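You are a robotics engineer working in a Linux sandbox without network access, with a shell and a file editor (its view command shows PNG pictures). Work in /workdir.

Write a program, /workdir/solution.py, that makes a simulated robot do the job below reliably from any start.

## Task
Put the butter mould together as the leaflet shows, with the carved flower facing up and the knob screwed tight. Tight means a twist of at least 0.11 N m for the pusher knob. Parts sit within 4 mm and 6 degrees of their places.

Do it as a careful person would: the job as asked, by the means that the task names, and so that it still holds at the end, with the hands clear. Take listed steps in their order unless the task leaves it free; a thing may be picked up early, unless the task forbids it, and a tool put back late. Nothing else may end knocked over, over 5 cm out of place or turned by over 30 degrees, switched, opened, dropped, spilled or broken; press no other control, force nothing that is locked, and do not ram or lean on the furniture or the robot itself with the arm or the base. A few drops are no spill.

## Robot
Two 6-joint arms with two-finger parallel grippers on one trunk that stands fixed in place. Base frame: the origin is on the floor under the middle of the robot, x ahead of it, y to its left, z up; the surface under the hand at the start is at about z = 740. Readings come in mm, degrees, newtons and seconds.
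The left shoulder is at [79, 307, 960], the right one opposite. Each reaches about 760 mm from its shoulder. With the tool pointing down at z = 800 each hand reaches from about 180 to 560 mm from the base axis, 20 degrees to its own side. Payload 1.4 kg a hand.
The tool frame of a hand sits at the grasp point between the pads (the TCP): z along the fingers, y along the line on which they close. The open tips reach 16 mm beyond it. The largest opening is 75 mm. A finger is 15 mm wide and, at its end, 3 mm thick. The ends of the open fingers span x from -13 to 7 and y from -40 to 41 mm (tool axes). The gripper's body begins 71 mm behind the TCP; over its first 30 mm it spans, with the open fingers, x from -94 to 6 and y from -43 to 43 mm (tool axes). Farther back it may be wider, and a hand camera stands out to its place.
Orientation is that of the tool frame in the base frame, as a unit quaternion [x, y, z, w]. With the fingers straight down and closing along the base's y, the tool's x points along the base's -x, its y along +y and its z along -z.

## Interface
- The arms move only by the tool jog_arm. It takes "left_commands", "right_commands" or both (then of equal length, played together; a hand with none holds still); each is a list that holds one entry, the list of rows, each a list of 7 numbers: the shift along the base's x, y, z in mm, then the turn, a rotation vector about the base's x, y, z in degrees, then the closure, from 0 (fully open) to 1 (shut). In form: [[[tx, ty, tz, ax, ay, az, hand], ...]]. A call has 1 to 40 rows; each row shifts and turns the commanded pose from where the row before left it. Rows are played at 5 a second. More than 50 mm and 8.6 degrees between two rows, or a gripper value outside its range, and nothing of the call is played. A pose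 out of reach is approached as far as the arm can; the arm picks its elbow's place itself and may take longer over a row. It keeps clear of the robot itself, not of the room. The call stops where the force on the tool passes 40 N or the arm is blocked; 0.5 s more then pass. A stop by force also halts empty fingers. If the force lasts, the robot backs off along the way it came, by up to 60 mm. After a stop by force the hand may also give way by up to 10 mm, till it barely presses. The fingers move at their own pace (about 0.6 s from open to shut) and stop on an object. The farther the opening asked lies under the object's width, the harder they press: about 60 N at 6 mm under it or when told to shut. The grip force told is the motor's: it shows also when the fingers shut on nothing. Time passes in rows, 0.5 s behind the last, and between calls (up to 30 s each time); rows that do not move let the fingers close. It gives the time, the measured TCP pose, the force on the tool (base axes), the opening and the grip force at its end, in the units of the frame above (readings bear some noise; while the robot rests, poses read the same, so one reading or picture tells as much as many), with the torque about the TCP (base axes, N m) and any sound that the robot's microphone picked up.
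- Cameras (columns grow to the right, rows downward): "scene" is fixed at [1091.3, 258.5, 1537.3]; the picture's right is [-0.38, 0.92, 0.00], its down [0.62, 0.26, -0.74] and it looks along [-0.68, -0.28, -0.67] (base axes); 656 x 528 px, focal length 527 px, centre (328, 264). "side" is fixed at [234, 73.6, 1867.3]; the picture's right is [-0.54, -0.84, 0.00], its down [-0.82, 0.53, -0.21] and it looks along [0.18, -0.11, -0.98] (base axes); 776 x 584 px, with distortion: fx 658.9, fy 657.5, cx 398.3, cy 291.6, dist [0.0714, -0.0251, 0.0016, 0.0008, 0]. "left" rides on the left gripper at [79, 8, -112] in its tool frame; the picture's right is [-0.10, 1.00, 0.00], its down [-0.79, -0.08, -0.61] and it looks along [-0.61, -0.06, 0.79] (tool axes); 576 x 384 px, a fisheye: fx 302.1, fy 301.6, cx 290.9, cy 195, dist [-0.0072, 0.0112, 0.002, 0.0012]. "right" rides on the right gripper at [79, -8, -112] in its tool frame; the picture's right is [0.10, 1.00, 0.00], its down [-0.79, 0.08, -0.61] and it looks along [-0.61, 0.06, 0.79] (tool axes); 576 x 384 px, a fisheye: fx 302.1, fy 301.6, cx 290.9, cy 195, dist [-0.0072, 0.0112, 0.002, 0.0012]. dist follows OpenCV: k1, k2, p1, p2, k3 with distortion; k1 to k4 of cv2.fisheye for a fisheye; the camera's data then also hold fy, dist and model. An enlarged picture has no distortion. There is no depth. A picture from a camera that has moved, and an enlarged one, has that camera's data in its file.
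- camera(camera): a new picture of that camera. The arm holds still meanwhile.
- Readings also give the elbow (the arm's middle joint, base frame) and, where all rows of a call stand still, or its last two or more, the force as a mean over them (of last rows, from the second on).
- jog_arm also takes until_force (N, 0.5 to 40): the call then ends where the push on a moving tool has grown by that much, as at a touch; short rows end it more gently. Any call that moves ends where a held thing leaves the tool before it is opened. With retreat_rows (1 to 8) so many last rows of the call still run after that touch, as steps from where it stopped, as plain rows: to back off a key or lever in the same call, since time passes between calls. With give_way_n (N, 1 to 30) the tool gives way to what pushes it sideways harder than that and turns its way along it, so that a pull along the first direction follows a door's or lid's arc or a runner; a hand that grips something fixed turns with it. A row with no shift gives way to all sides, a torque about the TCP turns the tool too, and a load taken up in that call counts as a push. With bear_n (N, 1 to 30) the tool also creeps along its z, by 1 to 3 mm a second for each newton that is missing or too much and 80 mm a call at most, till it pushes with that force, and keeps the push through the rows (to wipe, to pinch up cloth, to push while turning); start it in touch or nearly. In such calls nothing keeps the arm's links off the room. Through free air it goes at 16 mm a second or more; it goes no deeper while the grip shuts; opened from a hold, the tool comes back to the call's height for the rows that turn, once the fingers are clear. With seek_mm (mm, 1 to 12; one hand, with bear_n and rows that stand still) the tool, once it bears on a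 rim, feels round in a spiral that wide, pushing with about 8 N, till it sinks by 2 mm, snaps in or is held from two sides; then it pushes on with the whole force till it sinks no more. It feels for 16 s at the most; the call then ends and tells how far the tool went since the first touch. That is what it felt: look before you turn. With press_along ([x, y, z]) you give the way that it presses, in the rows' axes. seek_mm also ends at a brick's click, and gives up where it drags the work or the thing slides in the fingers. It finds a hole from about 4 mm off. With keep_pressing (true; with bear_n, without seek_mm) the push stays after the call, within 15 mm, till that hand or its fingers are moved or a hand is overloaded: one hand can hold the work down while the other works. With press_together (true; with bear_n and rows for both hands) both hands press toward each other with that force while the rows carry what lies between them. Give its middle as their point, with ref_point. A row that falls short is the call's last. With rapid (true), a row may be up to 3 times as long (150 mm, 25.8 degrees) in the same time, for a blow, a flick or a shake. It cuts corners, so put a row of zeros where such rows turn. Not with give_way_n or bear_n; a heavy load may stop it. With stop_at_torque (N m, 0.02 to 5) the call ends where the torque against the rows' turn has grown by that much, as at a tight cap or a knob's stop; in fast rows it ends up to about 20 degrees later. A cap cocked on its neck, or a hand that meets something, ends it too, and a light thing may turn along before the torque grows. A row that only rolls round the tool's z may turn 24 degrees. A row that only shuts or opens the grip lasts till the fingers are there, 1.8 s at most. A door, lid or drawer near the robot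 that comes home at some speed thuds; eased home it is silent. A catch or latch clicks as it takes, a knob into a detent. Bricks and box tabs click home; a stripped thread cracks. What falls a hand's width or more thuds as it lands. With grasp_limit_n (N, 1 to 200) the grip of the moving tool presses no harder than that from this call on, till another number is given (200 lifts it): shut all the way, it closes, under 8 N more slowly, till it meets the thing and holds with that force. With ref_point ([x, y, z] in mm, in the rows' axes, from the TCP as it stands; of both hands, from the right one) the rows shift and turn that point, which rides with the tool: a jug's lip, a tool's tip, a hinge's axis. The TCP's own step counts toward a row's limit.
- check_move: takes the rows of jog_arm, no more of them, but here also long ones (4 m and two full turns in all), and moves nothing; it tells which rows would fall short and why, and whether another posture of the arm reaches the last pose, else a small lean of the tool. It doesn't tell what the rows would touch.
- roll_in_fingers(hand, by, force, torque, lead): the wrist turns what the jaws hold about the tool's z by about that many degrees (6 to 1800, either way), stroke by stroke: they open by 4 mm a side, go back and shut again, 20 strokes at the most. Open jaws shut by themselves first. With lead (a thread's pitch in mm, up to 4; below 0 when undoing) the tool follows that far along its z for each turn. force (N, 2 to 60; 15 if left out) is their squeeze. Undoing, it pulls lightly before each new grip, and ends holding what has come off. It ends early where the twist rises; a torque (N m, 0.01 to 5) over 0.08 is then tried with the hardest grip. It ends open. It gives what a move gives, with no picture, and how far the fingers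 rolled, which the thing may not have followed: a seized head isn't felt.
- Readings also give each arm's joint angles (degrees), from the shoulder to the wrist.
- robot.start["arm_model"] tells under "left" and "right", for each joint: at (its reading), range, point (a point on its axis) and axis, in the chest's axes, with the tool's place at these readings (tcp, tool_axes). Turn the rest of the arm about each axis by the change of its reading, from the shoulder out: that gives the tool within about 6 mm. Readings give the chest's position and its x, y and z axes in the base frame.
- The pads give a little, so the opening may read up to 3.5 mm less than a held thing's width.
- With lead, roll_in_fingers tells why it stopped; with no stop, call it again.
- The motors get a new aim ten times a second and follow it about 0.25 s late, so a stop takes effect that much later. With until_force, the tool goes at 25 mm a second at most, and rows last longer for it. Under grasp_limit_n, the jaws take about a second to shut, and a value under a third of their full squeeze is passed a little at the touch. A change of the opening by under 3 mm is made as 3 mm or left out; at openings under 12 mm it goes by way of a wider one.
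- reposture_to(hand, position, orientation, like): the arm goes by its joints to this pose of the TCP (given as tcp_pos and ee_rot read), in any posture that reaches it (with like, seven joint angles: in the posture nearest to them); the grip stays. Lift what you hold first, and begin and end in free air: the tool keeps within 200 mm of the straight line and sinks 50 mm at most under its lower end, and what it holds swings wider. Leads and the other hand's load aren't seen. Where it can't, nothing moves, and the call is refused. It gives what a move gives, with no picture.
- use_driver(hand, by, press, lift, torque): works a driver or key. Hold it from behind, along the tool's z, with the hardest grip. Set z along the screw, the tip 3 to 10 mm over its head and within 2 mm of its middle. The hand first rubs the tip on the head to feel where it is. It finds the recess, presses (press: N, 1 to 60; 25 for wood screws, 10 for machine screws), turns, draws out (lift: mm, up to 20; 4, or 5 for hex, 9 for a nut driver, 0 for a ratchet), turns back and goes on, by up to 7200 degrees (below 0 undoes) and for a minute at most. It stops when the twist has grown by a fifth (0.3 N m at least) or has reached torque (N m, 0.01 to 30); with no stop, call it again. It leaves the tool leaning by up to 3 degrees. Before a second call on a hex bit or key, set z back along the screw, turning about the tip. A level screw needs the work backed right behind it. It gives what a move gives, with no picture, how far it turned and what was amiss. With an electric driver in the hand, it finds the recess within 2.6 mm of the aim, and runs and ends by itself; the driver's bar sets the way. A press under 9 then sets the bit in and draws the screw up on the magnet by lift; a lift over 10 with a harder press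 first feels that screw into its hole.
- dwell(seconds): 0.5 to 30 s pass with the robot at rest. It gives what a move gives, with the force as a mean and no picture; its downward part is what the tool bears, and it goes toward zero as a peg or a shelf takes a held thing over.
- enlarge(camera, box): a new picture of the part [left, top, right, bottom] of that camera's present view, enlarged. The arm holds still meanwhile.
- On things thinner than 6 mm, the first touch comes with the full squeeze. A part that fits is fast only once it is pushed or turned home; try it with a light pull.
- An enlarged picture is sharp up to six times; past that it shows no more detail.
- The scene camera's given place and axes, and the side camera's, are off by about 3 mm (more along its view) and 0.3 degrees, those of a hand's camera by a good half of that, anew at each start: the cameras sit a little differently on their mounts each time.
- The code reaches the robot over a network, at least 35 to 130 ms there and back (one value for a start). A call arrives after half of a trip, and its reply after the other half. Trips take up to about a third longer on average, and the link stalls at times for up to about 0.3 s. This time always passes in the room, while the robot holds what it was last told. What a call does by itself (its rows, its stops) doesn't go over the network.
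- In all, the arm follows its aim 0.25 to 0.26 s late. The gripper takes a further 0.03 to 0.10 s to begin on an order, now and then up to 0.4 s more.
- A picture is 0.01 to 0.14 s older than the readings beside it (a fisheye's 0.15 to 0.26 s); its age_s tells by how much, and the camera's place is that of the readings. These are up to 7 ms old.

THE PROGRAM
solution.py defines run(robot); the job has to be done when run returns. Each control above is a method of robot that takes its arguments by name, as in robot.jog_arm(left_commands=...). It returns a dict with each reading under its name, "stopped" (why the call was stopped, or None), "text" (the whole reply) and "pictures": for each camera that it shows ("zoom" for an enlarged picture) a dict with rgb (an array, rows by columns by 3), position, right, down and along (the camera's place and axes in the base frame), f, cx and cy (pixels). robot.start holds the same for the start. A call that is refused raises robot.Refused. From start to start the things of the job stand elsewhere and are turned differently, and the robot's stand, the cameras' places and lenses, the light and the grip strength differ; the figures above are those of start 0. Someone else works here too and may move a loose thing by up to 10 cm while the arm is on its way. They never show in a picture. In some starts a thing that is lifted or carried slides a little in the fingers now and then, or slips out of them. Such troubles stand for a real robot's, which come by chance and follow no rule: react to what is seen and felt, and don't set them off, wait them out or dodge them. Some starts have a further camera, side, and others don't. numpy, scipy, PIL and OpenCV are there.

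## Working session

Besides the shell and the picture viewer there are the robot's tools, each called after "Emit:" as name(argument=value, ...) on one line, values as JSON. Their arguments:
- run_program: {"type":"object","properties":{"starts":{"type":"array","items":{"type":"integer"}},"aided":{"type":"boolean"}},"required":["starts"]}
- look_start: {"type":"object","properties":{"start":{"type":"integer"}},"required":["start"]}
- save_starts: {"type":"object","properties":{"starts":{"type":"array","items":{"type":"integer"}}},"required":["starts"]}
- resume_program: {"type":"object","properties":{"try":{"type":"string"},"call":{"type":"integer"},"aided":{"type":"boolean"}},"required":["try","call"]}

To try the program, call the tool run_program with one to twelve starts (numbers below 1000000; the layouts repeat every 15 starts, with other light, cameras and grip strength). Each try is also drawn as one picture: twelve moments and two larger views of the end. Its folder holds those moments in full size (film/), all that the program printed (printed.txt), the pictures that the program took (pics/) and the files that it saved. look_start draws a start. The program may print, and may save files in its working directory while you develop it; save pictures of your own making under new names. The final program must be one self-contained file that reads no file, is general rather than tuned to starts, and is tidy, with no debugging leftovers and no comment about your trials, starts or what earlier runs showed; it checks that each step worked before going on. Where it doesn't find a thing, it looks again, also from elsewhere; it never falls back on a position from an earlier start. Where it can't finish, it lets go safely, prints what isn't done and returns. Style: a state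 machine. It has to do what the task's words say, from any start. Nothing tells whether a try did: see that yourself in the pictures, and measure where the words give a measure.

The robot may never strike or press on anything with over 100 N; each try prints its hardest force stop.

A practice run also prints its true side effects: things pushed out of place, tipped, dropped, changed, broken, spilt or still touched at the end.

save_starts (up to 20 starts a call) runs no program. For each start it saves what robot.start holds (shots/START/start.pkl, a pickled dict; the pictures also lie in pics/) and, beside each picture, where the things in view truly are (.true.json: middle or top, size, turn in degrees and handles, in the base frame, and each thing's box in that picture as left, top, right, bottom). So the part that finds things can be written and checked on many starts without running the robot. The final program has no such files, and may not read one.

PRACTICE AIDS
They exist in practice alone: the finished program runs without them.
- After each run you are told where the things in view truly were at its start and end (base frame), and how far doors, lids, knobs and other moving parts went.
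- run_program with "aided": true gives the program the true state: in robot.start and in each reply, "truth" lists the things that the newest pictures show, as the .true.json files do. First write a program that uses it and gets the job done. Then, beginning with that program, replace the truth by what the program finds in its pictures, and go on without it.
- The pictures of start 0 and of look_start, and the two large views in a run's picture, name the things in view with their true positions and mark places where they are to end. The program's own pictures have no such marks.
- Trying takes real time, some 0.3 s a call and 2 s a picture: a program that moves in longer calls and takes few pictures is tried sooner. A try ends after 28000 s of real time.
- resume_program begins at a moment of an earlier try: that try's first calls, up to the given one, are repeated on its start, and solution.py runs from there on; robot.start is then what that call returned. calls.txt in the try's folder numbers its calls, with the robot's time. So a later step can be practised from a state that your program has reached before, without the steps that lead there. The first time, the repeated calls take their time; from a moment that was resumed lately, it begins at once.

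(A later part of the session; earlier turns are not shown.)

```bash
cd /workdir && awk '/== carry fitted=3/{p=1} /== approach fitted=5/{p=0} p' runs/012_start10/log.txt | grep -v "^     @" | cut -c1-150
```

```text
== carry fitted=3 n=106 real=408 
   #107 jog_arm r 19 rows [-127.5  295.9   91.6   -2.2   -0.1    1.9]  t 202.6 p [341.4, -125.9, 917.2] F [2.6, 2.0, -0.7] w 11.0 57.0  
== align fitted=3 n=109 real=425 
  misfit [106.7   4.4   1.1] [ -3.4  -2.5 106.7  -0.5   1.   -0.6] true [ -4.   -2.6 106.5]
   #110 jog_arm r 6 rows [  1.7   1.9 -44.1   0.5  -0.6   1.1]  t 206.1 p [342.5, -125.7, 874.5] F [-0.5, -0.1, 0.4] w 11.0 57.2  
  misfit [64.4  3.2  0.8] [-1.5 -2.4 64.4  0.4  0.6 -0.8] true [-2.  -2.5 64.5]
   #113 jog_arm r 6 rows [ 1.4  2.  -0.4 -0.7 -0.7  0.8]  t 209.3 p [343.5, -123.3, 873.8] F [-0.1, -0.3, 1.4] w 11.0 56.9  
  misfit [63.9  2.4  1.5] [ 1.3  0.9 63.9  0.7 -1.3  2.3] true [-1.1  0.5 64.5]
   #115 jog_arm r 6 rows [ 0.1 -0.1  0.6 -0.6  1.2 -2.7]  t 211.9 p [344.1, -124.2, 875.2] F [-0.7, 0.0, 1.0] w 11.0 57.0  
  misfit [64.2  0.5  0.2] [ 0.2  0.3 64.2 -0.2  0.2  0.4] true [-2.1  0.5 65.5]
== insert fitted=3 n=116 real=450 
   #117 jog_arm r 5 rows [ -0.4  -0.5 -12.3   0.2  -0.2  -0.4]  t 214.2 p [345.4, -124.4, 866.8] F [-1.0, 0.0, 15.1] w 11.0 56.9  
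  misfit [65.7  3.1  5.2] [ 3.   0.  65.7  0.7 -5.2  0.2] true [-1.1 -0.5 58.5]
== align fitted=3 n=118 real=457 
  misfit [65.7  3.1  5.2] [ 3.   0.  65.7  0.7 -5.2  0.2] true [-1.1 -0.5 58.5]
   #119 jog_arm r 8 rows [ 1.9  1.3  3.5 -0.6  4.8  0.4]  t 217.2 p [345.5, -123.4, 867.2] F [1.4, 1.2, 6.3] w 11.0 56.6  
  misfit [56.   6.9  9. ] [-6.3 -0.6 56.  -0.6  9.  -2. ] true [-3.1  0.5 55.5]
   #122 jog_arm r 7 rows [-1.5 -0.8  6.2  0.1 -9.1  2.3]  t 220.9 p [343.5, -123.6, 872.2] F [-0.8, -1.1, 2.5] w 11.0 56.6  
  misfit [65.9  2.3  0.9] [-1.9 -0.4 65.9 -0.1  0.9  1.6] true [-2.1  0.5 63.5]
   #124 jog_arm r 6 rows [ 1.3  0.7 -2.   0.1 -1.  -1.9]  t 223.4 p [344.2, -122.9, 870.4] F [-0.8, -0.2, 1.1] w 11.0 57.2  
  misfit [64.1  1.2  0.3] [-1.1 -0.2 64.1 -0.3  0.2  0.5] true [-1.1  0.5 62.5]
   #126 jog_arm r 6 rows [ 1.2 -0.3 -0.2  0.3 -0.2 -0.6]  t 226.0 p [345.5, -122.9, 869.6] F [-0.2, -0.2, 2.2] w 11.0 56.9  
  misfit [60.9  1.5  0.9] [ 1.1  0.3 60.9 -0.9 -0.1 -1.7] true [-0.1  1.5 61.5]
   #129 jog_arm r 6 rows [-1.6 -0.7  2.9  1.   0.3  2.1]  t 229.3 p [345.0, -123.9, 872.1] F [-0.6, 0.7, 1.8] w 11.0 57.3  
  misfit [64.1  2.8  1.2] [ 0.8  1.9 64.1  1.   0.8  1.7] true [-0.1  1.5 64.5]
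   #131 jog_arm r 6 rows [-1.1 -1.  -0.  -1.2 -1.  -1.9]  t 231.9 p [342.9, -124.8, 872.6] F [0.7, -0.1, 2.2] w 11.0 57.5  
  misfit [64.5  1.2  0.4] [-0.4 -1.2 64.5  0.3  0.3 -0. ] true [-2.1 -0.5 64.5]
   #133 jog_arm r 6 rows [ 0.2  1.4 -0.5 -0.3 -0.3  0.1]  t 234.4 p [342.0, -124.0, 871.1] F [1.4, 0.4, 0.7] w 11.0 57.0  
== insert fitted=3 n=133 real=497 
   #134 jog_arm r 5 rows [  0.8   0.5 -11.1   0.1   0.3   0.5]  t 236.0 p [343.5, -123.7, 859.9] F [-1.6, -0.9, 0.6] w 11.0 57.0  
  misfit [52.5  0.6  0.7] [ 0.3 -0.4 52.5 -0.6 -0.4  0.3] true [-2.1  0.5 52.5]
   #136 jog_arm r 9 rows [ -0.2  -0.2 -30.5   0.6   0.4  -0.3]  t 239.2 p [343.8, -123.8, 830.5] F [-0.2, 0.2, 0.9] w 11.0 57.4  
  misfit [24.3  4.3  0.9] [-4.3  0.1 24.3 -0.2  0.9  0.2] true [-1.1  0.5 22.5]
   #138 jog_arm r 8 rows [  3.8  -1.1 -26.   -0.1  -1.   -0.2]  t 242.2 p [346.0, -125.0, 807.1] F [-2.3, -0.1, 13.5] w 11.0 56.7  
  misfit [1.6 2.9 0.2] [-2.9 -0.   1.6  0.2  0.2  0.2] true [ 0.9 -0.5  0.5]
== release fitted=3 n=139 real=518 
   #140 jog_arm r 4 rows [0. 0. 0. 0. 0. 0.]  t 244.6 p [348.0, -123.5, 804.5] F [-0.2, -0.5, 1.9] w 19.1 0.0  
   #141 jog_arm r 7 rows [ 0.4  0.3 47.1  0.1 -0.1  0. ]  t 246.6 p [347.8, -122.6, 849.3] F [0.7, -0.4, -1.3] w 19.1 0.1  
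== choose fitted=4 n=142 real=527 
== approach fitted=4 n=142 real=528 ('end board', 'right', 'yaw180 tilt-20 sh0 z53 skew0', 'seat', array([61.5,  0. , 90. ]))
   #143 jog_arm r 12 rows [ 122.1 -232.9   27.3    2.9    6.8   -2.7]  t 251.3 p [472.1, -356.9, 877.7] F [-4.6, 0.9, -0.6] w 30.1 0.1  
== grasp fitted=4 n=144 real=534 
   #145 jog_arm r 6 rows [ -1.3   0.5 -47.    0.2   0.6   1.9]  t 253.6 p [469.2, -356.1, 831.8] F [-0.2, 0.5, 1.6] w 30.1 0.1  
   #147 jog_arm r 6 rows [  1.7  -1.  -32.7  -0.3  -0.2  -0.5]  t 255.7 p [471.0, -356.5, 799.2] F [-0.9, -0.7, 1.6] w 30.1 0.0  
   #149 jog_arm r 4 rows [0. 0. 0. 0. 0. 0.]  t 257.6 p [471.6, -357.2, 798.7] F [1.0, 0.0, 2.2] w 11.2 56.6  
== lift fitted=4 n=149 real=547 
   #150 jog_arm r 5 rows [ 0.5 -0.1 27.1 -0.  -0.1  0. ]  t 259.3 p [472.1, -356.4, 821.6] F [0.9, -0.4, -1.6] w 11.0 56.9  
== carry fitted=4 n=151 real=554 
   #152 jog_arm r 13 rows [-130.1  113.3   95.8   -0.8    0.1    1.7]  t 263.0 p [343.6, -243.6, 919.4] F [3.2, -0.6, 0.9] w 11.0 57.3  
== align fitted=4 n=154 real=568 
  misfit [109.1   2.9   0.6] [ -0.   -2.1 109.1  -0.5   0.2  -1.8] true [  0.1  -1.5 109.5]
   #155 jog_arm r 6 rows [ -0.7   1.5 -46.3   0.7   0.1   2.1]  t 266.6 p [340.7, -243.8, 875.4] F [-0.8, 1.1, 1.4] w 11.0 57.1  
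  misfit [65.3  2.9  0.2] [-2.5 -1.3 65.3 -0.2  0.1  0.5] true [-1.9 -0.5 65.5]
   #158 jog_arm r 6 rows [ 2.5  0.9 -1.4  0.  -0.2 -0.9]  t 269.9 p [344.1, -242.2, 873.6] F [1.0, -0.5, 1.4] w 11.0 56.8  
  misfit [62.4  3.3  0.9] [ 3.   0.7 62.4  0.7 -0.6  1.6] true [ 1.1  0.5 64.5]
   #160 jog_arm r 6 rows [-2.4 -0.   1.8 -0.8  0.6 -1.6]  t 272.5 p [341.0, -241.9, 875.8] F [0.1, 0.0, 1.4] w 11.0 57.3  
  misfit [64.3  1.6  0.3] [-1.   1.1 64.3  0.3  0.1  0.4] true [-1.9  0.5 65.5]
   #162 jog_arm r 6 rows [ 0.9 -0.8 -0.3 -0.4 -0.1 -0.4]  t 275.0 p [342.2, -242.0, 876.0] F [-0.4, 0.0, 1.9] w 11.0 57.0  
  misfit [65.4  2.4  1. ] [-1.9 -0.4 65.4 -0.6  0.7 -2. ] true [-0.9  0.5 65.5]
   #165 jog_arm r 6 rows [ 1.   0.  -1.7  0.9 -0.6  2.3]  t 278.3 p [342.4, -242.5, 873.4] F [-0.7, 0.6, 1.6] w 11.0 57.1  
  misfit [62.3  1.9  0.6] [ 0.9  0.8 62.3  0.2 -0.6  1.6] true [-0.9  0.5 63.5]
   #167 jog_arm r 6 rows [-0.2 -0.7  1.9 -0.5  0.5 -2. ]  t 280.8 p [341.9, -243.0, 874.8] F [-0.8, -0.2, 1.0] w 11.0 57.1  
  misfit [63.3  0.5  0.3] [-0.4 -0.2 63.3 -0.   0.3  0.1] true [-0.9 -0.5 64.5]
== insert fitted=4 n=168 real=606 
   #169 jog_arm r 5 rows [  0.1   0.2 -11.4  -0.   -0.2  -0.1]  t 283.1 p [344.4, -243.6, 867.3] F [-0.2, 0.9, 11.6] w 11.0 57.2  
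  misfit [57.2  0.4  2.8] [-0.3  0.  57.2  0.2  2.8  0.3] true [ 0.1 -0.5 58.5]
== align fitted=4 n=170 real=612 
  misfit [57.2  0.4  2.8] [-0.3  0.  57.2  0.2  2.8  0.3] true [ 0.1 -0.5 58.5]
   #171 jog_arm r 6 rows [ 0.2 -0.7 10.1 -0.3 -3.2 -0.3]  t 285.6 p [342.9, -243.5, 874.5] F [0.1, 0.2, 1.1] w 11.0 56.6  
  misfit [65.4  2.4  0.8] [-1.1 -1.2 65.4 -0.4  0.7 -1.9] true [-0.9 -0.5 65.5]
   #174 jog_arm r 6 rows [ 0.3  1.  -1.6  0.6 -0.6  2.3]  t 288.9 p [341.8, -243.3, 872.7] F [0.0, 0.1, 1.7] w 11.0 56.7  
  misfit [70.6  7.6  5. ] [-7.3 -1.8 70.6 -0.3  4.9  1.4] true [-0.9 -0.5 64.5]
   #176 jog_arm r 6 rows [ 3.7  1.2 -7.5 -0.  -5.1 -1.7]  t 291.5 p [346.0, -242.1, 865.4] F [-0.3, -0.9, 1.5] w 11.0 57.1  
  misfit [64.8  0.7  0.6] [ 0.5  0.3 64.8  0.4 -0.4  0.5] true [ 4.1  0.6 59.5]
== insert fitted=4 n=177 real=636 
   #178 jog_arm r 5 rows [ -0.2  -0.1 -12.8  -0.5   0.4  -0.5]  t 293.8 p [343.3, -243.0, 856.4] F [-12.0, -2.5, 26.6] w 11.0 57.1  
  misfit [58.6  1.2  0.6] [-1.2 -0.  58.6 -0.5 -0.3  0.8] true [ 3.   0.5 55.5]
== align fitted=4 n=179 real=642 
  misfit [58.6  1.2  0.6] [-1.2 -0.  58.6 -0.5 -0.3  0.8] true [ 3.   0.5 55.5]
   #180 jog_arm r 6 rows [-1.2 -0.7  9.3  0.2  1.1 -0.3]  t 296.4 p [344.6, -243.2, 861.4] F [-1.4, 0.1, 4.1] w 11.0 57.1  
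  misfit [54.8  8.5  8.8] [ 8.  -1.7 54.8 -1.1 -8.7 -0.7] true [ 3.  -0.5 56.5]
   #183 jog_arm r 7 rows [-0.9  0.9 12.4  1.2  8.7  0.9]  t 300.0 p [343.8, -241.6, 873.8] F [0.1, 1.2, 0.7] w 11.0 56.4  
  misfit [63.3  2.5  0.9] [ 0.8  2.1 63.3  0.9 -0.2 -0.5] true [-1.   1.5 64.5]
   #185 jog_arm r 6 rows [-0.6 -1.8  0.8 -1.1  0.2  0.6]  t 302.5 p [343.7, -243.1, 875.3] F [0.1, -1.0, 1.3] w 11.0 56.7  
  misfit [64.8  1.1  0.5] [ 1.   0.4 64.8  0.4 -0.2  0.4] true [-1.   0.5 66.5]
   #187 jog_arm r 6 rows [-0.8  0.3 -0.7 -0.4  0.2 -0.7]  t 305.0 p [342.7, -243.3, 874.7] F [0.5, 0.4, 1.2] w 11.0 57.6  
  misfit [64.6  1.8  0. ] [-1.3 -1.  64.6 -0.  -0.  -0.6] true [-2.  -0.5 65.5]
   #190 jog_arm r 6 rows [ 1.1  1.4 -0.6  0.2  0.1  1. ]  t 308.3 p [343.7, -241.3, 872.8] F [0.5, -0.2, 2.3] w 11.0 56.8  
  misfit [62.1  0.9  0.4] [ 0.2  0.7 62.1  0.   0.4  0.3] true [-1.   0.5 63.5]
== insert fitted=4 n=191 real=681 
   #192 jog_arm r 5 rows [ -0.5  -1.1 -10.3  -0.2  -0.5  -0.7]  t 310.6 p [343.3, -242.4, 863.3] F [-1.4, -0.9, -0.2] w 11.0 56.8  
  misfit [52.6  0.6  0.1] [ 0.6  0.  52.6 -0.1  0.1  0.2] true [-1.   0.5 54.5]
   #194 jog_arm r 9 rows [ -0.9  -0.1 -31.    0.   -0.   -0.2]  t 313.8 p [343.4, -242.0, 831.7] F [-0.7, -0.4, 1.6] w 11.0 56.9  
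  misfit [21.3  0.3  0.1] [ 0.2  0.1 21.3 -0.1 -0.1  0.2] true [-1.   0.5 22.5]
   #196 jog_arm r 7 rows [ -0.4  -0.2 -23.1   0.1   0.2  -0.2]  t 316.5 p [343.8, -242.3, 809.0] F [-0.6, -0.3, 5.3] w 11.0 57.4  
  misfit [-1.3  1.   0.1] [ 1.   0.2 -1.3 -0.1 -0.  -0.1] true [0.  0.5 0.5]
== release fitted=4 n=198 real=710 
   #199 jog_arm r 4 rows [0. 0. 0. 0. 0. 0.]  t 319.7 p [344.0, -242.2, 809.0] F [-0.6, -0.5, 2.5] w 19.1 0.0  
   #200 jog_arm r 7 rows [ 0.7  0.4 47.2  0.  -0.2  0. ]  t 321.7 p [344.2, -242.2, 854.0] F [0.5, -0.2, -1.7] w 19.1 0.0  
== choose fitted=5 n=201 real=719 
```

```bash
cd /workdir && wc -l src/*.py dev/*.py && cat src/j_job.py
```

```text
    89 src/a_geom.py
    58 src/b_kin.py
   180 src/c_shapes.py
   158 src/d_parts.py
   323 src/e_fit.py
    93 src/e_search.py
   172 src/f_robot.py
   184 src/g_world.py
   104 src/h_find.py
   253 src/i_plan.py
   311 src/j_job.py
    40 dev/basefit.py
     6 dev/build.py
     7 dev/calls.py
   126 dev/debug.py
    78 dev/exp1.py
    26 dev/exp2.py
    14 dev/exp3.py
    21 dev/exp4.py
    19 dev/exp5.py
    18 dev/findcheck.py
    20 dev/findview.py
    18 dev/hyst.py
    19 dev/layouts.py
    11 dev/load.py
    20 dev/mock.py
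    15 dev/mont.py
    24 dev/parfit.py
    15 dev/plancheck.py
    28 dev/replay.py
    64 dev/shapes0.py
    10 dev/show.py
    13 dev/snap.py
    16 dev/sv.py
    30 dev/util0.py
    40 dev/util1.py
  2623 total


# ---------------------------------------------------------------- the job

class Mishap(Exception):
    """A move didn't go as planned."""


class Job:
    """The state machine. Each state is a method that returns the next one."""

    TILES = [(vec(180, y - 215), vec(750, y + 215)) for y in (280, -110, -500)]
    PATIENCE = 14                           # visits to one state for one part
    TWIST = 0.17                            # N m to which the knob is screwed

    def __init__(self, robot):
        self.world = World(robot)
        self.finder, self.planner = Finder(self.world), Planner(self.world)
        self.berths = {arm: self.planner.berth(arm) for arm in self.world.arms}
        self.move = None
        self.active = self.world.arms[0]    # the arm that moved last
        self.visits = Counter()
        self.tight = False

    def run(self, state):
        while state:
            visit = state.__name__, len(self.fitted)
            self.visits[visit] += 1
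            try:
                state = state() if self.visits[visit] <= self.PATIENCE else self.give_up()
            except Mishap:
                state = self.recover

    # ---- what the states share

    @property
    def fitted(self):
        return self.world.family(self.world.base)[1:]

    def free_seats(self, kind):
        taken = [part.value[:3, 3] for part in self.fitted if part.kind is kind]
        return [seat for seat in kind.seats if all(np.linalg.norm(seat[:2, 3] - p[:2]) > 20 for p in taken)]

    def dropped(self, arm):
        return arm.load and arm.width < self.move.grip.width - 6

    def glide(self, arm, poses, **options):
        self.active = arm
        if poses is None or arm.glide(poses, **options) or self.dropped(arm):
            raise Mishap

    def travel(self, arm, goal):
        self.glide(arm, None if goal is None else self.planner.route(arm, goal))

    def slide(self, arm, goal, pace, **options):
        self.glide(arm, straight(arm.tool.value, goal, pace), **options)

    def park(self, *arms):
        for arm in arms:
            if np.linalg.norm(offset(arm.tool.value, self.berths[arm])[:3]) > 40:
                self.travel(arm, self.berths[arm])

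    def scan(self, cameras, tiles):
        """Search these stretches of the table for what is missing."""
        sweeps = []
        for low, high in tiles:
            corners = block(*zip(low, high), (TABLE, TABLE + 80)).corners
            sweeps += [Sweep(view, low, high) for view in (self.world.view(c, corners) for c in cameras) if view]
        self.finder.search(sweeps)

    def scan_by_hand(self, place):
        """Search round a place from straight above, with the hand that reaches it best."""
        point = np.r_[place, TABLE]
        (cost, pose), arm = min(((self.planner.outlook(arm, point), arm) for arm in self.world.arms),
                                key=lambda option: option[0][0])
        if cost < np.inf:
            self.park(*(other for other in self.world.arms if other is not arm))
            self.travel(arm, pose)
            self.scan([arm.camera], [(place - 190, place + 190)])

    def over(self, height, yaw=0.0):
        """The tool pose that holds the part so high over its goal."""
        move = self.move
        goal = self.world.base.pose @ move.goal if move.seated else move.goal
        return goal @ flat(0, 0, height, yaw) @ inv(move.part.value)

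    def misfit(self):
        """The part's height over its seat, and the most by which it is off sideways, and by which it leans."""
        part, goal = self.move.part, self.move.goal
        pose = inv(goal) @ inv(self.world.base.pose) @ part.pose
        ends = np.array([(x, 0, 0) for x in (-0.43, 0.43)]) * part.kind.size * bool(part.kind.period)
        errors = apply(pose, ends) - ends
        return errors[:, 2].mean(), np.linalg.norm(errors[:, :2], axis=1).max(), tilt_of(pose)

    def watch(self, touching, views=1):
        """Look at the held part and the mould together. Returns those of the two that didn't show."""
        world, move = self.world, self.move
        world.belief.loosen(move.part, vec(0.2, 0.05, 0.2, 0.1, 0.2, 0.1) * (1 + 2 * touching))
        world.belief.loosen(world.base, vec(0.2, 0.2, 0.02, 0.02, 0.02, 0.1) * (1 + 5 * touching))
        points = np.vstack([move.part.box(8), apply(world.base.pose @ move.goal, move.part.kind.corners * (1.3, 1.3, 1))])
        return world.look(move.arm, [move.part, world.base], points, views)

    # ---- the states

    def survey(self):
        """Find everything, and note what the hands have to keep away from."""
        world = self.world
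        self.park(*world.arms)
        self.scan(world.fixed_cameras, self.TILES)
        for place in (vec(400, -130), vec(500, -420), vec(520, 200)):
            if world.missing:
                self.scan_by_hand(place)
        if len(world.of_kind(MATS)) == 2:
            row, reach = world.mat_row()
            world.fixtures.append(fixture(row @ frame((MAT[0] / 2 + 10, 0, 0)) @ spin(0, 20, 0), block((0, 200), (-reach, reach), (0, 300))))
        world.fixtures += [fixture(board.pose, *(block((-28, 28), (7 * side, 13 * side), (0, 12)) for side in (-1, 1)))
                           for board in world.of_kind(END)]
        return self.choose

    def search(self):
        """Find again what has gone missing: first near its old place, then all over the table."""
        world = self.world
        holder = next((arm for arm in world.arms if arm.load), None)
        kind = LEAFLET[min(len(self.fitted), len(LEAFLET) - 1)]

        def wanted():
            return [thing for thing in world.missing if thing.kind is BASE or thing.kind is kind and not holder]

        places = [thing.pose[:2, 3] for thing in wanted() if thing.pose[2, 3] > 0]
        self.scan([self.active.camera] + world.fixed_cameras, [(place - 130, place + 130) for place in places])
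        if wanted():
            self.park(*world.arms)
            self.scan(world.fixed_cameras, self.TILES)
        for place in places + [vec(400, -130), vec(500, -420), vec(520, 200), vec(600, -130), vec(300, 100)]:
            if wanted():
                self.scan_by_hand(place)
        if world.base.found and holder:
            return self.carry
        return self.choose if world.base.found and any(t.parent is None for t in world.of_kind(kind)) else self.give_up

    def choose(self):
        """Plan the next move for the part that the leaflet wants next."""
        world = self.world
        if len(self.fitted) == len(LEAFLET):
            return self.finish
        kind = LEAFLET[len(self.fitted)]
        loose = [part for part in world.of_kind(kind) if part.parent is None]
        if len(loose) < len(self.free_seats(kind)) and not self.visits['search', len(self.fitted)] or not (loose and world.base.found):
            return self.search
        _, self.move = min((self.planner.plan(part, self.free_seats(kind)) for part in loose), key=lambda plan: plan[0])
        return self.approach if self.move else self.give_up

    def approach(self):
        """Go high over the part and make sure of it."""
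        world, move = self.world, self.move
        arm, part = move.arm, move.part
        self.park(*(other for other in world.arms if other is not arm))
        arm.opening = move.grip.wide
        self.travel(arm, self.planner.aloft(arm, part.pose @ move.grip.taking, TABLE + 140))
        if world.look(arm, [part]):
            world.lose(part)
            return self.search
        return self.choose if move.outdated() else self.grasp

    def grasp(self):
        """Come down on the part, looking on the way, and shut the fingers on it."""
        world, move = self.world, self.move
        arm, part, grip = move.arm, move.part, move.grip
        self.travel(arm, raised(part.pose @ grip.taking, part.kind.size[2] + 26 - grip.pose[2, 3]))
        for _ in range(4):
            if world.look(arm, [part]) or move.outdated():
                raise Mishap
            error = offset(arm.tool.value, part.pose @ grip.taking)
            if np.linalg.norm(error[:3]) < 3 and abs(error[2]) < 2 and np.linalg.norm(error[3:]) < 2:
                break
            self.slide(arm, part.pose @ grip.taking, 10)
        error = offset(inv(arm.tool.pose) @ part.pose, inv(grip.taking)) * (1, 0, 1, 0, 1, 0)
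        arm.set_fingers(0)
        if abs(arm.width - grip.width) > 4.5:
            raise Mishap
        world.attach(part, arm.tool, world.GRIPPED, arm.tool.pose @ nudged(inv(grip.pose), error))
        arm.load = part
        return self.lift

    def lift(self):
        """Raise the part a little and see how it sits in the fingers."""
        arm, part = self.move.arm, self.move.part
        self.slide(arm, raised(arm.tool.value, 25), 10)
        self.world.look(arm, [part])
        return self.carry

    def carry(self):
        """Bring the part high over its goal, and make sure that the mould is still where it was."""
        world, move = self.world, self.move
        arm = move.arm
        if move.seated and self.planner.seat_cost(arm, move.part.kind, move.goal, inv(move.part.value)) == np.inf:
            self.move = self.planner.refuge(move)
            return self.carry if self.move else self.give_up
        above = self.over(0)
        bottom = apply(above @ move.part.value, move.part.kind.corners)[:, 2].min()
        self.travel(arm, self.planner.aloft(arm, above, above[2, 3] + TABLE + POST_TOP + 26 - bottom))
        if world.base in world.look(arm, [move.part, world.base], views=1 + move.seated):
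            world.lose(world.base)
            return self.search
        return self.align if move.seated else self.put_down

    def put_down(self):
        """Stand the part on a free spot of the table, to take it anew from there."""
        move = self.move
        if self.planner.crowd_cost(move.part, move.goal, self.over(0), move.grip.wide) == np.inf or gap(
                apply(move.goal, move.part.kind.points), self.planner.obstacles(move.part)) < 10:
            self.move = self.planner.refuge(move)
            return self.carry if self.move else self.give_up
        self.travel(move.arm, self.over(15))
        self.world.look(move.arm, [move.part], views=2)
        self.slide(move.arm, self.over(-2), 5)
        return self.release

    def align(self):
        """Hold the part just over its guides, and correct until the pictures show it true to them."""
        move = self.move
        kind = move.part.kind
        height = kind.entry + 4
        if self.misfit()[0] > height + 8:
            self.travel(move.arm, self.over(height))
        else:
            self.glide(move.arm, straight(move.arm.tool.value, self.over(height + 6), 8) + [self.over(height + 6), self.over(height)], strained=True)
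        for attempt in range(6):
            if self.world.base in self.watch(False, views=1 + (attempt % 3 == 0)):
                return self.carry
            now, aside, lean = self.misfit()
            if max(aside / kind.slack, lean, abs(now - height) / 3.5) < 1 + 0.1 * attempt:
                break
            self.glide(move.arm, [self.over(height + rise) for rise in (6, 6, 3, 0)])
        return self.screw if kind is KNOB else self.insert

    def insert(self):
        """Lower the part along its guides in steps, and see after each that it has followed."""
        move = self.move
        entry = move.part.kind.entry
        for height in [h for h in (entry - 8, entry - 38) if h > 8] + [-1.5]:
            for attempt in range(3):
                self.slide(move.arm, self.over(height), 5, strained=attempt > 0)
                self.watch(True, views=1 + (attempt > 0))
                now = self.misfit()[0]
                if now < max(height + 4, 1.8):
                    break
                if now > entry - 3:
                    return self.align
            else:
                return self.align
        return self.release

    def release(self):
        """Let go, rise, and see where the part stands."""
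        world, move = self.world, self.move
        arm, part = move.arm, move.part
        arm.set_fingers(move.grip.loose)
        arm.load = None
        if move.seated:
            world.attach(part, world.base, world.FITTED, world.base.pose @ move.goal)
            world.belief.loosen(world.base, (1, 1, 0, 0, 0, 0.5))
        else:
            world.lay(part, flat(*part.pose[:3, 3], yaw_of(part.pose)))
        self.slide(arm, raised(arm.tool.value, 45), 10)
        world.look(arm, [world.base if move.seated else part])
        return self.choose

    def screw(self):
        move = self.move
        arm = move.arm
        self.slide(arm, self.over(8), 3)
        self.watch(True, 2)
        self.misfit()
        self.glide(arm, [self.over(8, -yaw) for yaw in np.arange(7.5, FIRST_TURN + 1, 7.5)], strained=True, bear_n=4)
        self.watch(True, 2)
        self.misfit()
        for _ in range(4):
            text = arm.roll(by=1800, force=15, torque=self.TWIST, lead=1.25)
            self.watch(True, 2)
            self.misfit()
            if 'twist' in text:
                break
        return self.release

    def recover(self):
        """After a mishap: rise from whatever the hand is at, and start the step afresh."""
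        world, arm = self.world, self.active
        if self.move:
            self.planner.failures[self.move.arm, self.move.grip] += 1
        if self.dropped(arm):
            world.lose(arm.load)
            arm.load = None
        if not arm.load and self.move and arm.opening < self.move.grip.loose:
            arm.set_fingers(self.move.grip.wide)
        if arm.tool.value[2, 3] < TABLE + 150:
            arm.glide(straight(arm.tool.value, self.planner.aloft(arm, arm.tool.value, arm.tool.value[2, 3] + 40), 10))
        return self.carry if arm.load else self.choose if self.move else self.survey

    def finish(self):
        self.park(*self.world.arms)
        self.world.look(None, [self.world.base])
        print('Done.')

    def give_up(self):
        print('Not done:', ', '.join(kind.name for kind in LEAFLET[len(self.fitted):]))


def run(robot):
    job = Job(robot)
    job.run(job.survey)
```

```bash
cd /workdir && cat src/f_robot.py src/g_world.py
```

```text
# ---------------------------------------------------------------- arms and cameras

def camera_pose(picture):
    u, _, vt = np.linalg.svd(np.c_[picture['right'], picture['down'], picture['along']])
    return frame(picture['position'], u @ vt)


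class Arm:
    """One arm. Poses given to it are true ones; it keeps learning how its readings differ from the truth."""

    FRICTION = vec(0.03, 0.1, 0.08, 0.11, 0.13, 0.18)      # degrees by which each joint trails its command
    ERRORS = np.r_[[0.7, 0.8, 0.8, 1.5, 1.5, 2.0], [0.8] * 4, [1.5] * 3, [1.0] * 3, [2.0] * 3]
    PLAY = vec(0.9, 0.9, 0.9, 0.2, 0.2, 0.2)              # error that no posture explains
    JITTER = vec(0.4, 0.4, 0.4, 0.15, 0.15, 0.15)         # error that is new after every move

    def __init__(self, robot, name, belief):
        self.robot, self.name, self.belief = robot, name, belief
        start = robot.start
        self.linkage = Linkage(start['arm_model'][name], frame(start['chest position']))
        self.read = self.aim = self._reading(start)
        self.errors = belief.add(Numbers(len(self.ERRORS)), self.ERRORS)
        self.tool = belief.add(Node(self.read, shape=PALM), self.PLAY)
        self.slopes = self._slopes(self.read)
        belief.derive(self.tool, self.PLAY, [(self.errors, self.slopes)])
        self.fingers = {side: Node(np.eye(4), self.tool, shape) for side, shape in FINGERS.items()}
        self.links = Node(np.eye(4), shape=Shape())
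        self.trail = np.zeros(6)            # the way each joint last moved
        self.opening = WIDEST               # as ordered
        self.load = None
        self._follow(start)

    def _reading(self, reply):
        return frame(reply[self.name + '_tcp_pos'], Rotation.from_quat(reply[self.name + '_ee_rot']).as_matrix())

    def _slopes(self, read):
        """The tool's error for each of the arm's errors: joint offsets, joint sag, tool offsets and a shift."""
        T, points, axes = self.linkage.forward(self.linkage.inverse(read)[0])
        joints = np.c_[np.radians(np.cross(axes, T[:3, 3] - points)), axes].T
        weight = (np.cross(apply(T, (-44, 0, -110)) - points, -UP) * axes).sum(1) / 300
        return np.c_[joints, (joints * weight)[:, 1:5], np.kron(np.eye(2), T[:3, :3]), np.eye(6, 3)]

    def _follow(self, reply):
        """Carry the belief over to a new reading."""
        read = self._reading(reply)
        slopes = self._slopes(read)
        way = offset(read, self.read)
        kept = np.exp(-np.linalg.norm(way[:3]) / 400 - np.linalg.norm(way[3:]) / 120)
        change = slopes - kept * self.slopes
        self.tool.value = nudged(read, kept * offset(self.tool.value, self.read) + change @ self.errors.value)
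        self.belief.derive(self.tool, np.hypot(self.PLAY * np.sqrt(1 - kept ** 2), self.JITTER),
                           [(self.tool, kept * np.eye(6)), (self.errors, change)])
        self.read, self.slopes, self.reply = read, slopes, reply
        self.width, self.force = reply[self.name + '_width'], vec(*reply[self.name + '_force'])
        for side, finger in self.fingers.items():
            finger.value = frame((0, side * self.width / 2, 0))
        self.links.shape.solids = self.rods(self.joints())

    def rods(self, q):
        T, points, _ = self.linkage.forward(q)
        return [Rod(a, b, 50.0) for a, b in zip(points[1:], [*points[2:], apply(T, (-44, 0, -150))])]

    def joints(self):
        return self.linkage.inverse(self.read)[0]

    def reading_for(self, T):
        """What the arm would read with its tool truly at T."""
        way = offset(T, self.tool.value)
        kept = np.exp(-np.linalg.norm(way[:3]) / 400 - np.linalg.norm(way[3:]) / 120)
        error = offset(self.tool.value, self.read)
        guess = nudged(T, -error)
        return nudged(T, -kept * error - (self._slopes(guess) - kept * self.slopes) @ self.errors.value)

    def room(self, T):
        """Degrees left to the nearest joint limit with the tool at about T."""
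        return self.linkage.inverse(nudged(T, -offset(self.tool.value, self.read)))[1]

    def _row(self, step):
        return [*map(float, step), float(np.clip(1 - self.opening / WIDEST, 0, 1))]

    def jog(self, steps, **options):
        """Play steps of the commanded pose. Returns why the arm stopped short, if it did."""
        for first in range(0, len(steps), 40):
            rows = [self._row(step) for step in steps[first:first + 40]]
            reply = self.robot.jog_arm(**{self.name + '_commands': [rows]}, **options)
            self._follow(reply)
            if reply['stopped']:
                self.aim = self.read
                return reply['stopped']
        return None

    def glide(self, poses, strained=False, **options):
        """Pass through true tool poses, one a row, making up for the joints' friction, and come to rest.

        strained: something has kept the tool from its last aim, so that the rows have to start from there.
        """
        q = self.joints()
        if not strained:
            self.aim = self.linkage.forward(q + self.FRICTION * self.trail)[0]
        steps = []
        for T in poses:
            goal = self.linkage.inverse(self.reading_for(T))[0]
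            self.trail = np.where(np.abs(goal - q) > 0.02, np.sign(goal - q), self.trail)
            q, last = goal, self.aim
            self.aim = self.linkage.forward(q + self.FRICTION * self.trail)[0]
            step = offset(self.aim, last)
            pieces = int(np.ceil(max(np.linalg.norm(step[:3]) / 48, np.linalg.norm(step[3:]) / 8.4, 1e-9)))
            steps += [step / pieces] * pieces
        return self.jog(steps + [np.zeros(6)] * 2, **options)

    def set_fingers(self, opening, **options):
        self.opening = opening
        return self.jog([np.zeros(6)] * 4, **options)

    def roll(self, **options):
        """Turn what is between the fingers, stroke by stroke. Returns the reply's text."""
        reply = self.robot.roll_in_fingers(hand=self.name, **options)
        self._follow(reply)
        self.aim, self.opening = self.read, self.width
        return reply['text']


class Camera:
    """A fixed camera, or one that rides on an arm."""

    def __init__(self, robot, name, belief, arm=None):
        self.robot, self.name, self.arm = robot, name, arm
        self.lens = robot.start['pictures'][name]
        pose = camera_pose(self.lens)
        if arm:
            self.node = belief.add(Node(inv(arm.read) @ pose, arm.tool), [1.8] * 3 + [0.25] * 3)
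        else:
            self.node = belief.add(Node(pose), [3.5] * 3 + [0.35] * 3)

    def pixels(self, slopes):
        """Where rays (x / z, y / z) lie in the plain picture."""
        lens = self.lens
        K = np.array([[lens['f'], 0, lens['cx']], [0, lens.get('fy', lens['f']), lens['cy']], [0, 0, 1]], float)
        rays, still = np.c_[slopes, np.ones(len(slopes))], np.zeros(3)
        if lens.get('model') == 'fisheye':
            return cv2.fisheye.projectPoints(rays[None], still, still, K, np.array(lens['dist'], float))[0][0]
        return cv2.projectPoints(rays, still, still, K, np.array(lens.get('dist', np.zeros(5)), float))[0][:, 0]

    def box(self, points):
        """The part of the plain picture whose enlargement shows the points; None if they are out of view."""
        x = apply(inv(self.node.pose), points)
        slopes = np.clip(x[:, :2] / np.maximum(x[:, 2:], 1.0), -1.3, 1.3)
        low, high = slopes.min(0), slopes.max(0)
        size = vec(*self.lens['rgb'].shape[1::-1])
        if self.arm:
            # The enlargement is the square round the box: a flat box gives a better hold on its height.
            middle = np.clip((low + high) / 2, (-0.9, -0.6), (0.9, 0.6))
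            half = np.clip(np.maximum(high - middle, middle - low).max() * 1.08, 0.2, 1.1)
            (left, row), (right, other_row) = self.pixels(middle + [(-half, 0), (half, 0)])
            corners = np.array([(left, (row + other_row) / 2 - 8), (right, (row + other_row) / 2 + 8)])
        else:
            uv = self.pixels(slopes)
            low, high = np.maximum(uv.min(0), 0), np.minimum(uv.max(0), size)
            if (high - low).min() < 8:
                return None
            half = size * np.clip(((high - low + 8) / size).max(), 1 / 6, 1) / 2
            middle = np.clip((low + high) / 2, half, size - half)
            corners = np.array([middle - half, middle + half])
        corners = np.clip(np.round(corners), 0, size).astype(int)
        return corners.ravel().tolist() if (corners[1] - corners[0]).min() >= 8 else None

    def view(self, points):
        box = self.box(points)
        if box is None:
            return None
        return View(self.robot.enlarge(camera=self.name, box=box)['pictures']['zoom'], self.node)


# ---------------------------------------------------------------- what is where

class Thing(Node):
    """A part or a mat. Its parent is a tool while it is held, and the base board once it is fitted."""

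    def __init__(self, kind):
        super().__init__(np.eye(4), shape=kind.shape)
        self.kind = kind
        self.found = False

    def box(self, margin=0.0):
        """Corners of the box round it, in the base frame."""
        x, y, z = self.kind.size
        x, y = x / 2 + margin, y / 2 + margin
        return apply(self.pose, [(a, b, c) for a in (-x, x) for b in (-y, y) for c in (-margin, z + margin)])


def fixture(pose, *solids):
    node = Node(pose, shape=Shape())
    node.shape.solids = list(solids)
    return node


def gap(points, nodes, limit=40.0):
    """The distance from the points to the nearest of the nodes' solids, up to a limit."""
    low, high = points.min(0), points.max(0)
    for node in nodes:
        pose, own = node.pose, None
        for solid in node.shape.solids:
            middle = apply(pose, solid.middle)
            if np.linalg.norm(middle - np.clip(middle, low, high)) < solid.radius + limit:
                own = apply(inv(pose), points) if own is None else own
                near = own[((own - solid.middle) ** 2).sum(1) < (solid.radius + limit) ** 2]
                limit = min(limit, solid.distance(near).min(initial=limit))
    return limit


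class World:
    """The robot's picture of itself and of the things on the table."""

    SEEN, SURE = 0.5, 0.58                                # least support for a fit to be used, and to be trusted
    RESTING = vec(6, 6, 0.2, 0.1, 0.1, 5)                 # doubts about a thing that lies flat,
    LEANING = vec(6, 6, 4, 4, 4, 5)                       # one that may lean on an edge,
    GRIPPED = vec(2, 0.3, 2, 0.8, 2.5, 0.8)               # and one in the fingers (tool axes)
    SLIPPED = vec(6, 0.5, 6, 1, 7, 1)
    FITTED = vec(0.5, 0.5, 0.5, 0.4, 0.4, 0.4)

    def __init__(self, robot):
        self.robot, self.belief = robot, Belief()
        self.arms = [Arm(robot, name, self.belief) for name in ('right', 'left')]
        for arm in self.arms:
            arm.camera = Camera(robot, arm.name, self.belief, arm)
        self.fixed_cameras = [Camera(robot, name, self.belief) for name in ('scene', 'side')
                              if name in robot.start['pictures']]
        self.stock = [self.belief.add(Thing(kind), [0] * 6) for kind in (BASE, MATS, MATS, *LEAFLET)]
        self.base = self.stock[0]
        self.fixtures = [fixture(np.eye(4), block((-100, 140), (-450, 450), (TABLE, TABLE + 100)))]

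    @property
    def things(self):
        return [thing for thing in self.stock if (self.base if thing.parent is self.base else thing).found]

    @property
    def missing(self):
        return [thing for thing in self.stock if not thing.found]

    def of_kind(self, kind):
        return [thing for thing in self.things if thing.kind is kind]

    def lacking(self, kind):
        return next((thing for thing in self.missing if thing.kind is kind), None)

    def family(self, root):
        return [root] + [thing for thing in self.stock if thing.parent is root]

    def attach(self, thing, parent, doubt, pose=None):
        """Give a thing a new parent (None: the table), and start afresh with its pose."""
        pose = thing.pose if pose is None else pose
        thing.parent, thing.value, thing.found = parent, inv(parent.pose) @ pose if parent else pose, True
        self.belief.derive(thing, doubt)

    def lose(self, thing):
        self.attach(thing, None, [0] * 6)
        thing.found = False

    def bedded(self, kind, pose):
        """How a thing with this face down comes to rest here, on the table or a mat: its pose and the doubts."""
        if kind is MATS:
            return flat(*pose[:2, 3], TABLE, yaw_of(pose)), np.zeros(6)
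        points = apply(pose, kind.points)
        middle, floor = (points.min(0) + points.max(0)) / 2, points[:, 2].min()
        foot = points[points[:, 2] < floor + 0.5]
        probes = np.vstack([middle, foot])
        mats = self.of_kind(MATS)
        depths = np.max([(MAT[:2] / 2 - np.abs(apply(inv(mat.pose), probes)[:, :2])).min(1) for mat in mats]
                        + [np.full(len(probes), -99.0)], axis=0)
        if depths[0] > 12:
            return raised(pose, TABLE + MAT[2] - floor), self.RESTING
        if depths.max() < -8:
            return raised(pose, TABLE - floor), self.RESTING if len(mats) == 2 else self.LEANING
        rows = np.c_[foot[:, :2] - middle[:2], np.ones(len(foot))]
        a, b, c = linprog([0, 0, 1], -rows, -MAT[2] * (depths[1:] > 0), bounds=[(-0.3, 0.3)] * 2 + [(0, None)]).x
        tipped = frame((*middle[:2], TABLE + c), rot(np.degrees([b, -a, 0])))
        return tipped @ frame((-middle[0], -middle[1], -floor)) @ pose, self.LEANING

    def lay(self, thing, pose, camera=None):
        """Let a thing rest at about this pose. If a camera showed it there, it shares that camera's error."""
        pose, doubt = self.bedded(thing.kind, pose)
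        self.attach(thing, None, doubt, pose)
        if camera:
            ray = pose[:3, 3] - camera.pose[:3, 3]
            ways = np.c_[np.eye(2), -ray[:2] / ray[2]]
            terms = [(node, np.eye(6, 2) @ node.leverage(pose[:3, 3], ways)) for node in camera.lineage()]
            self.belief.derive(thing, doubt, terms)

    def mat_row(self):
        """A frame between the two mats, x pointing away from the robot, and how far they reach to either side."""
        right, left = sorted((mat.pose[:3, 3] for mat in self.of_kind(MATS)), key=lambda p: p[1])
        way = left - right
        return flat(*(left + right) / 2, np.degrees(np.arctan2(-way[0], way[1]))), (np.linalg.norm(way) + MAT[0]) / 2

    def covers(self):
        robot = [node for arm in self.arms for node in (arm.tool, arm.links, *arm.fingers.values())]
        return self.things + self.fixtures + robot

    def lock(self, view, root, stray=None, least=SEEN):
        """Fit a thing, with all that is fitted on it, to a view. stray: how far it may have moved unnoticed.

        Returns how well the picture bears it out, None if it is hidden there. Under least, the fit is dropped.
        """
        belief, nodes = self.belief, self.family(root)
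        view.covers = self.covers()
        if sum(trace.weights.sum() for trace in traces_of(view, nodes)) < 14:
            return None
        guesses = [(np.zeros(6), 0, 0.0)]
        if stray is not None:
            guesses += [(stray, 0, 0.05)] + [(stray, 180, 0.08)] * (root.kind is SIDE and root.parent is None)
        before, results = belief.save(), []
        for doubt, flip, handicap in guesses:
            belief.restore(before)
            belief.loosen(root, doubt)
            root.value = root.value @ spin(0, 0, flip)
            prior, traces = belief.save(), traces_of(view, nodes)
            for hint in traces and seek(belief, traces) or [None]:
                surprise = fit(belief, view, nodes, hint)
                results.append((support(traces_of(view, nodes)) - handicap - 0.0015 * surprise ** 2, belief.save()))
                belief.restore(prior)
        score, after = max(results, key=lambda result: result[0])
        belief.restore(after if score >= least else before)
        return score

    def stray(self, thing):
        if thing.parent is None:
            return vec(10, 10, 0.3, 0.3, 0.3, 5)
        return self.SLIPPED if thing.parent is not self.base else vec(2, 2, 8, 3, 3, 2)

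    def exposure(self, camera, thing):
        """How many edge points of a thing, with all that is fitted on it, are in a camera's sight."""
        eye, points = camera.node.pose[:3, 3], []
        for node in self.family(thing):
            points.append(apply(node.pose, node.shape.contour(apply(inv(node.pose), eye))[3]))
        return (~hidden(eye, np.vstack(points), self.covers())).sum()

    def view(self, camera, points):
        self.belief.loosen(camera.node, (0.1, 0.1, 0.1, 0.01, 0.01, 0.01))
        return camera.view(points)

    def look(self, arm, things, points=None, views=1):
        """Look at things with an arm's camera (if any), then with the fixed ones, till each has shown in so many views.

        Returns the things that didn't show where they should.
        """
        points = np.vstack([thing.box(8) for thing in things]) if points is None else points
        cameras = sorted(self.fixed_cameras, key=lambda camera: -min(self.exposure(camera, thing) for thing in things))
        shown = Counter()
        for camera in ([arm.camera] if arm else []) + cameras:
            useful = any(shown[thing] < views and self.exposure(camera, thing) >= 14 for thing in things)
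            view = self.view(camera, points) if useful else None
            for thing in things if view else ():
                least = self.SEEN if shown[thing] else self.SURE
                shown[thing] += (self.lock(view, thing, self.stray(thing), least) or 0) >= least
        return [thing for thing in things if not shown[thing]]
```

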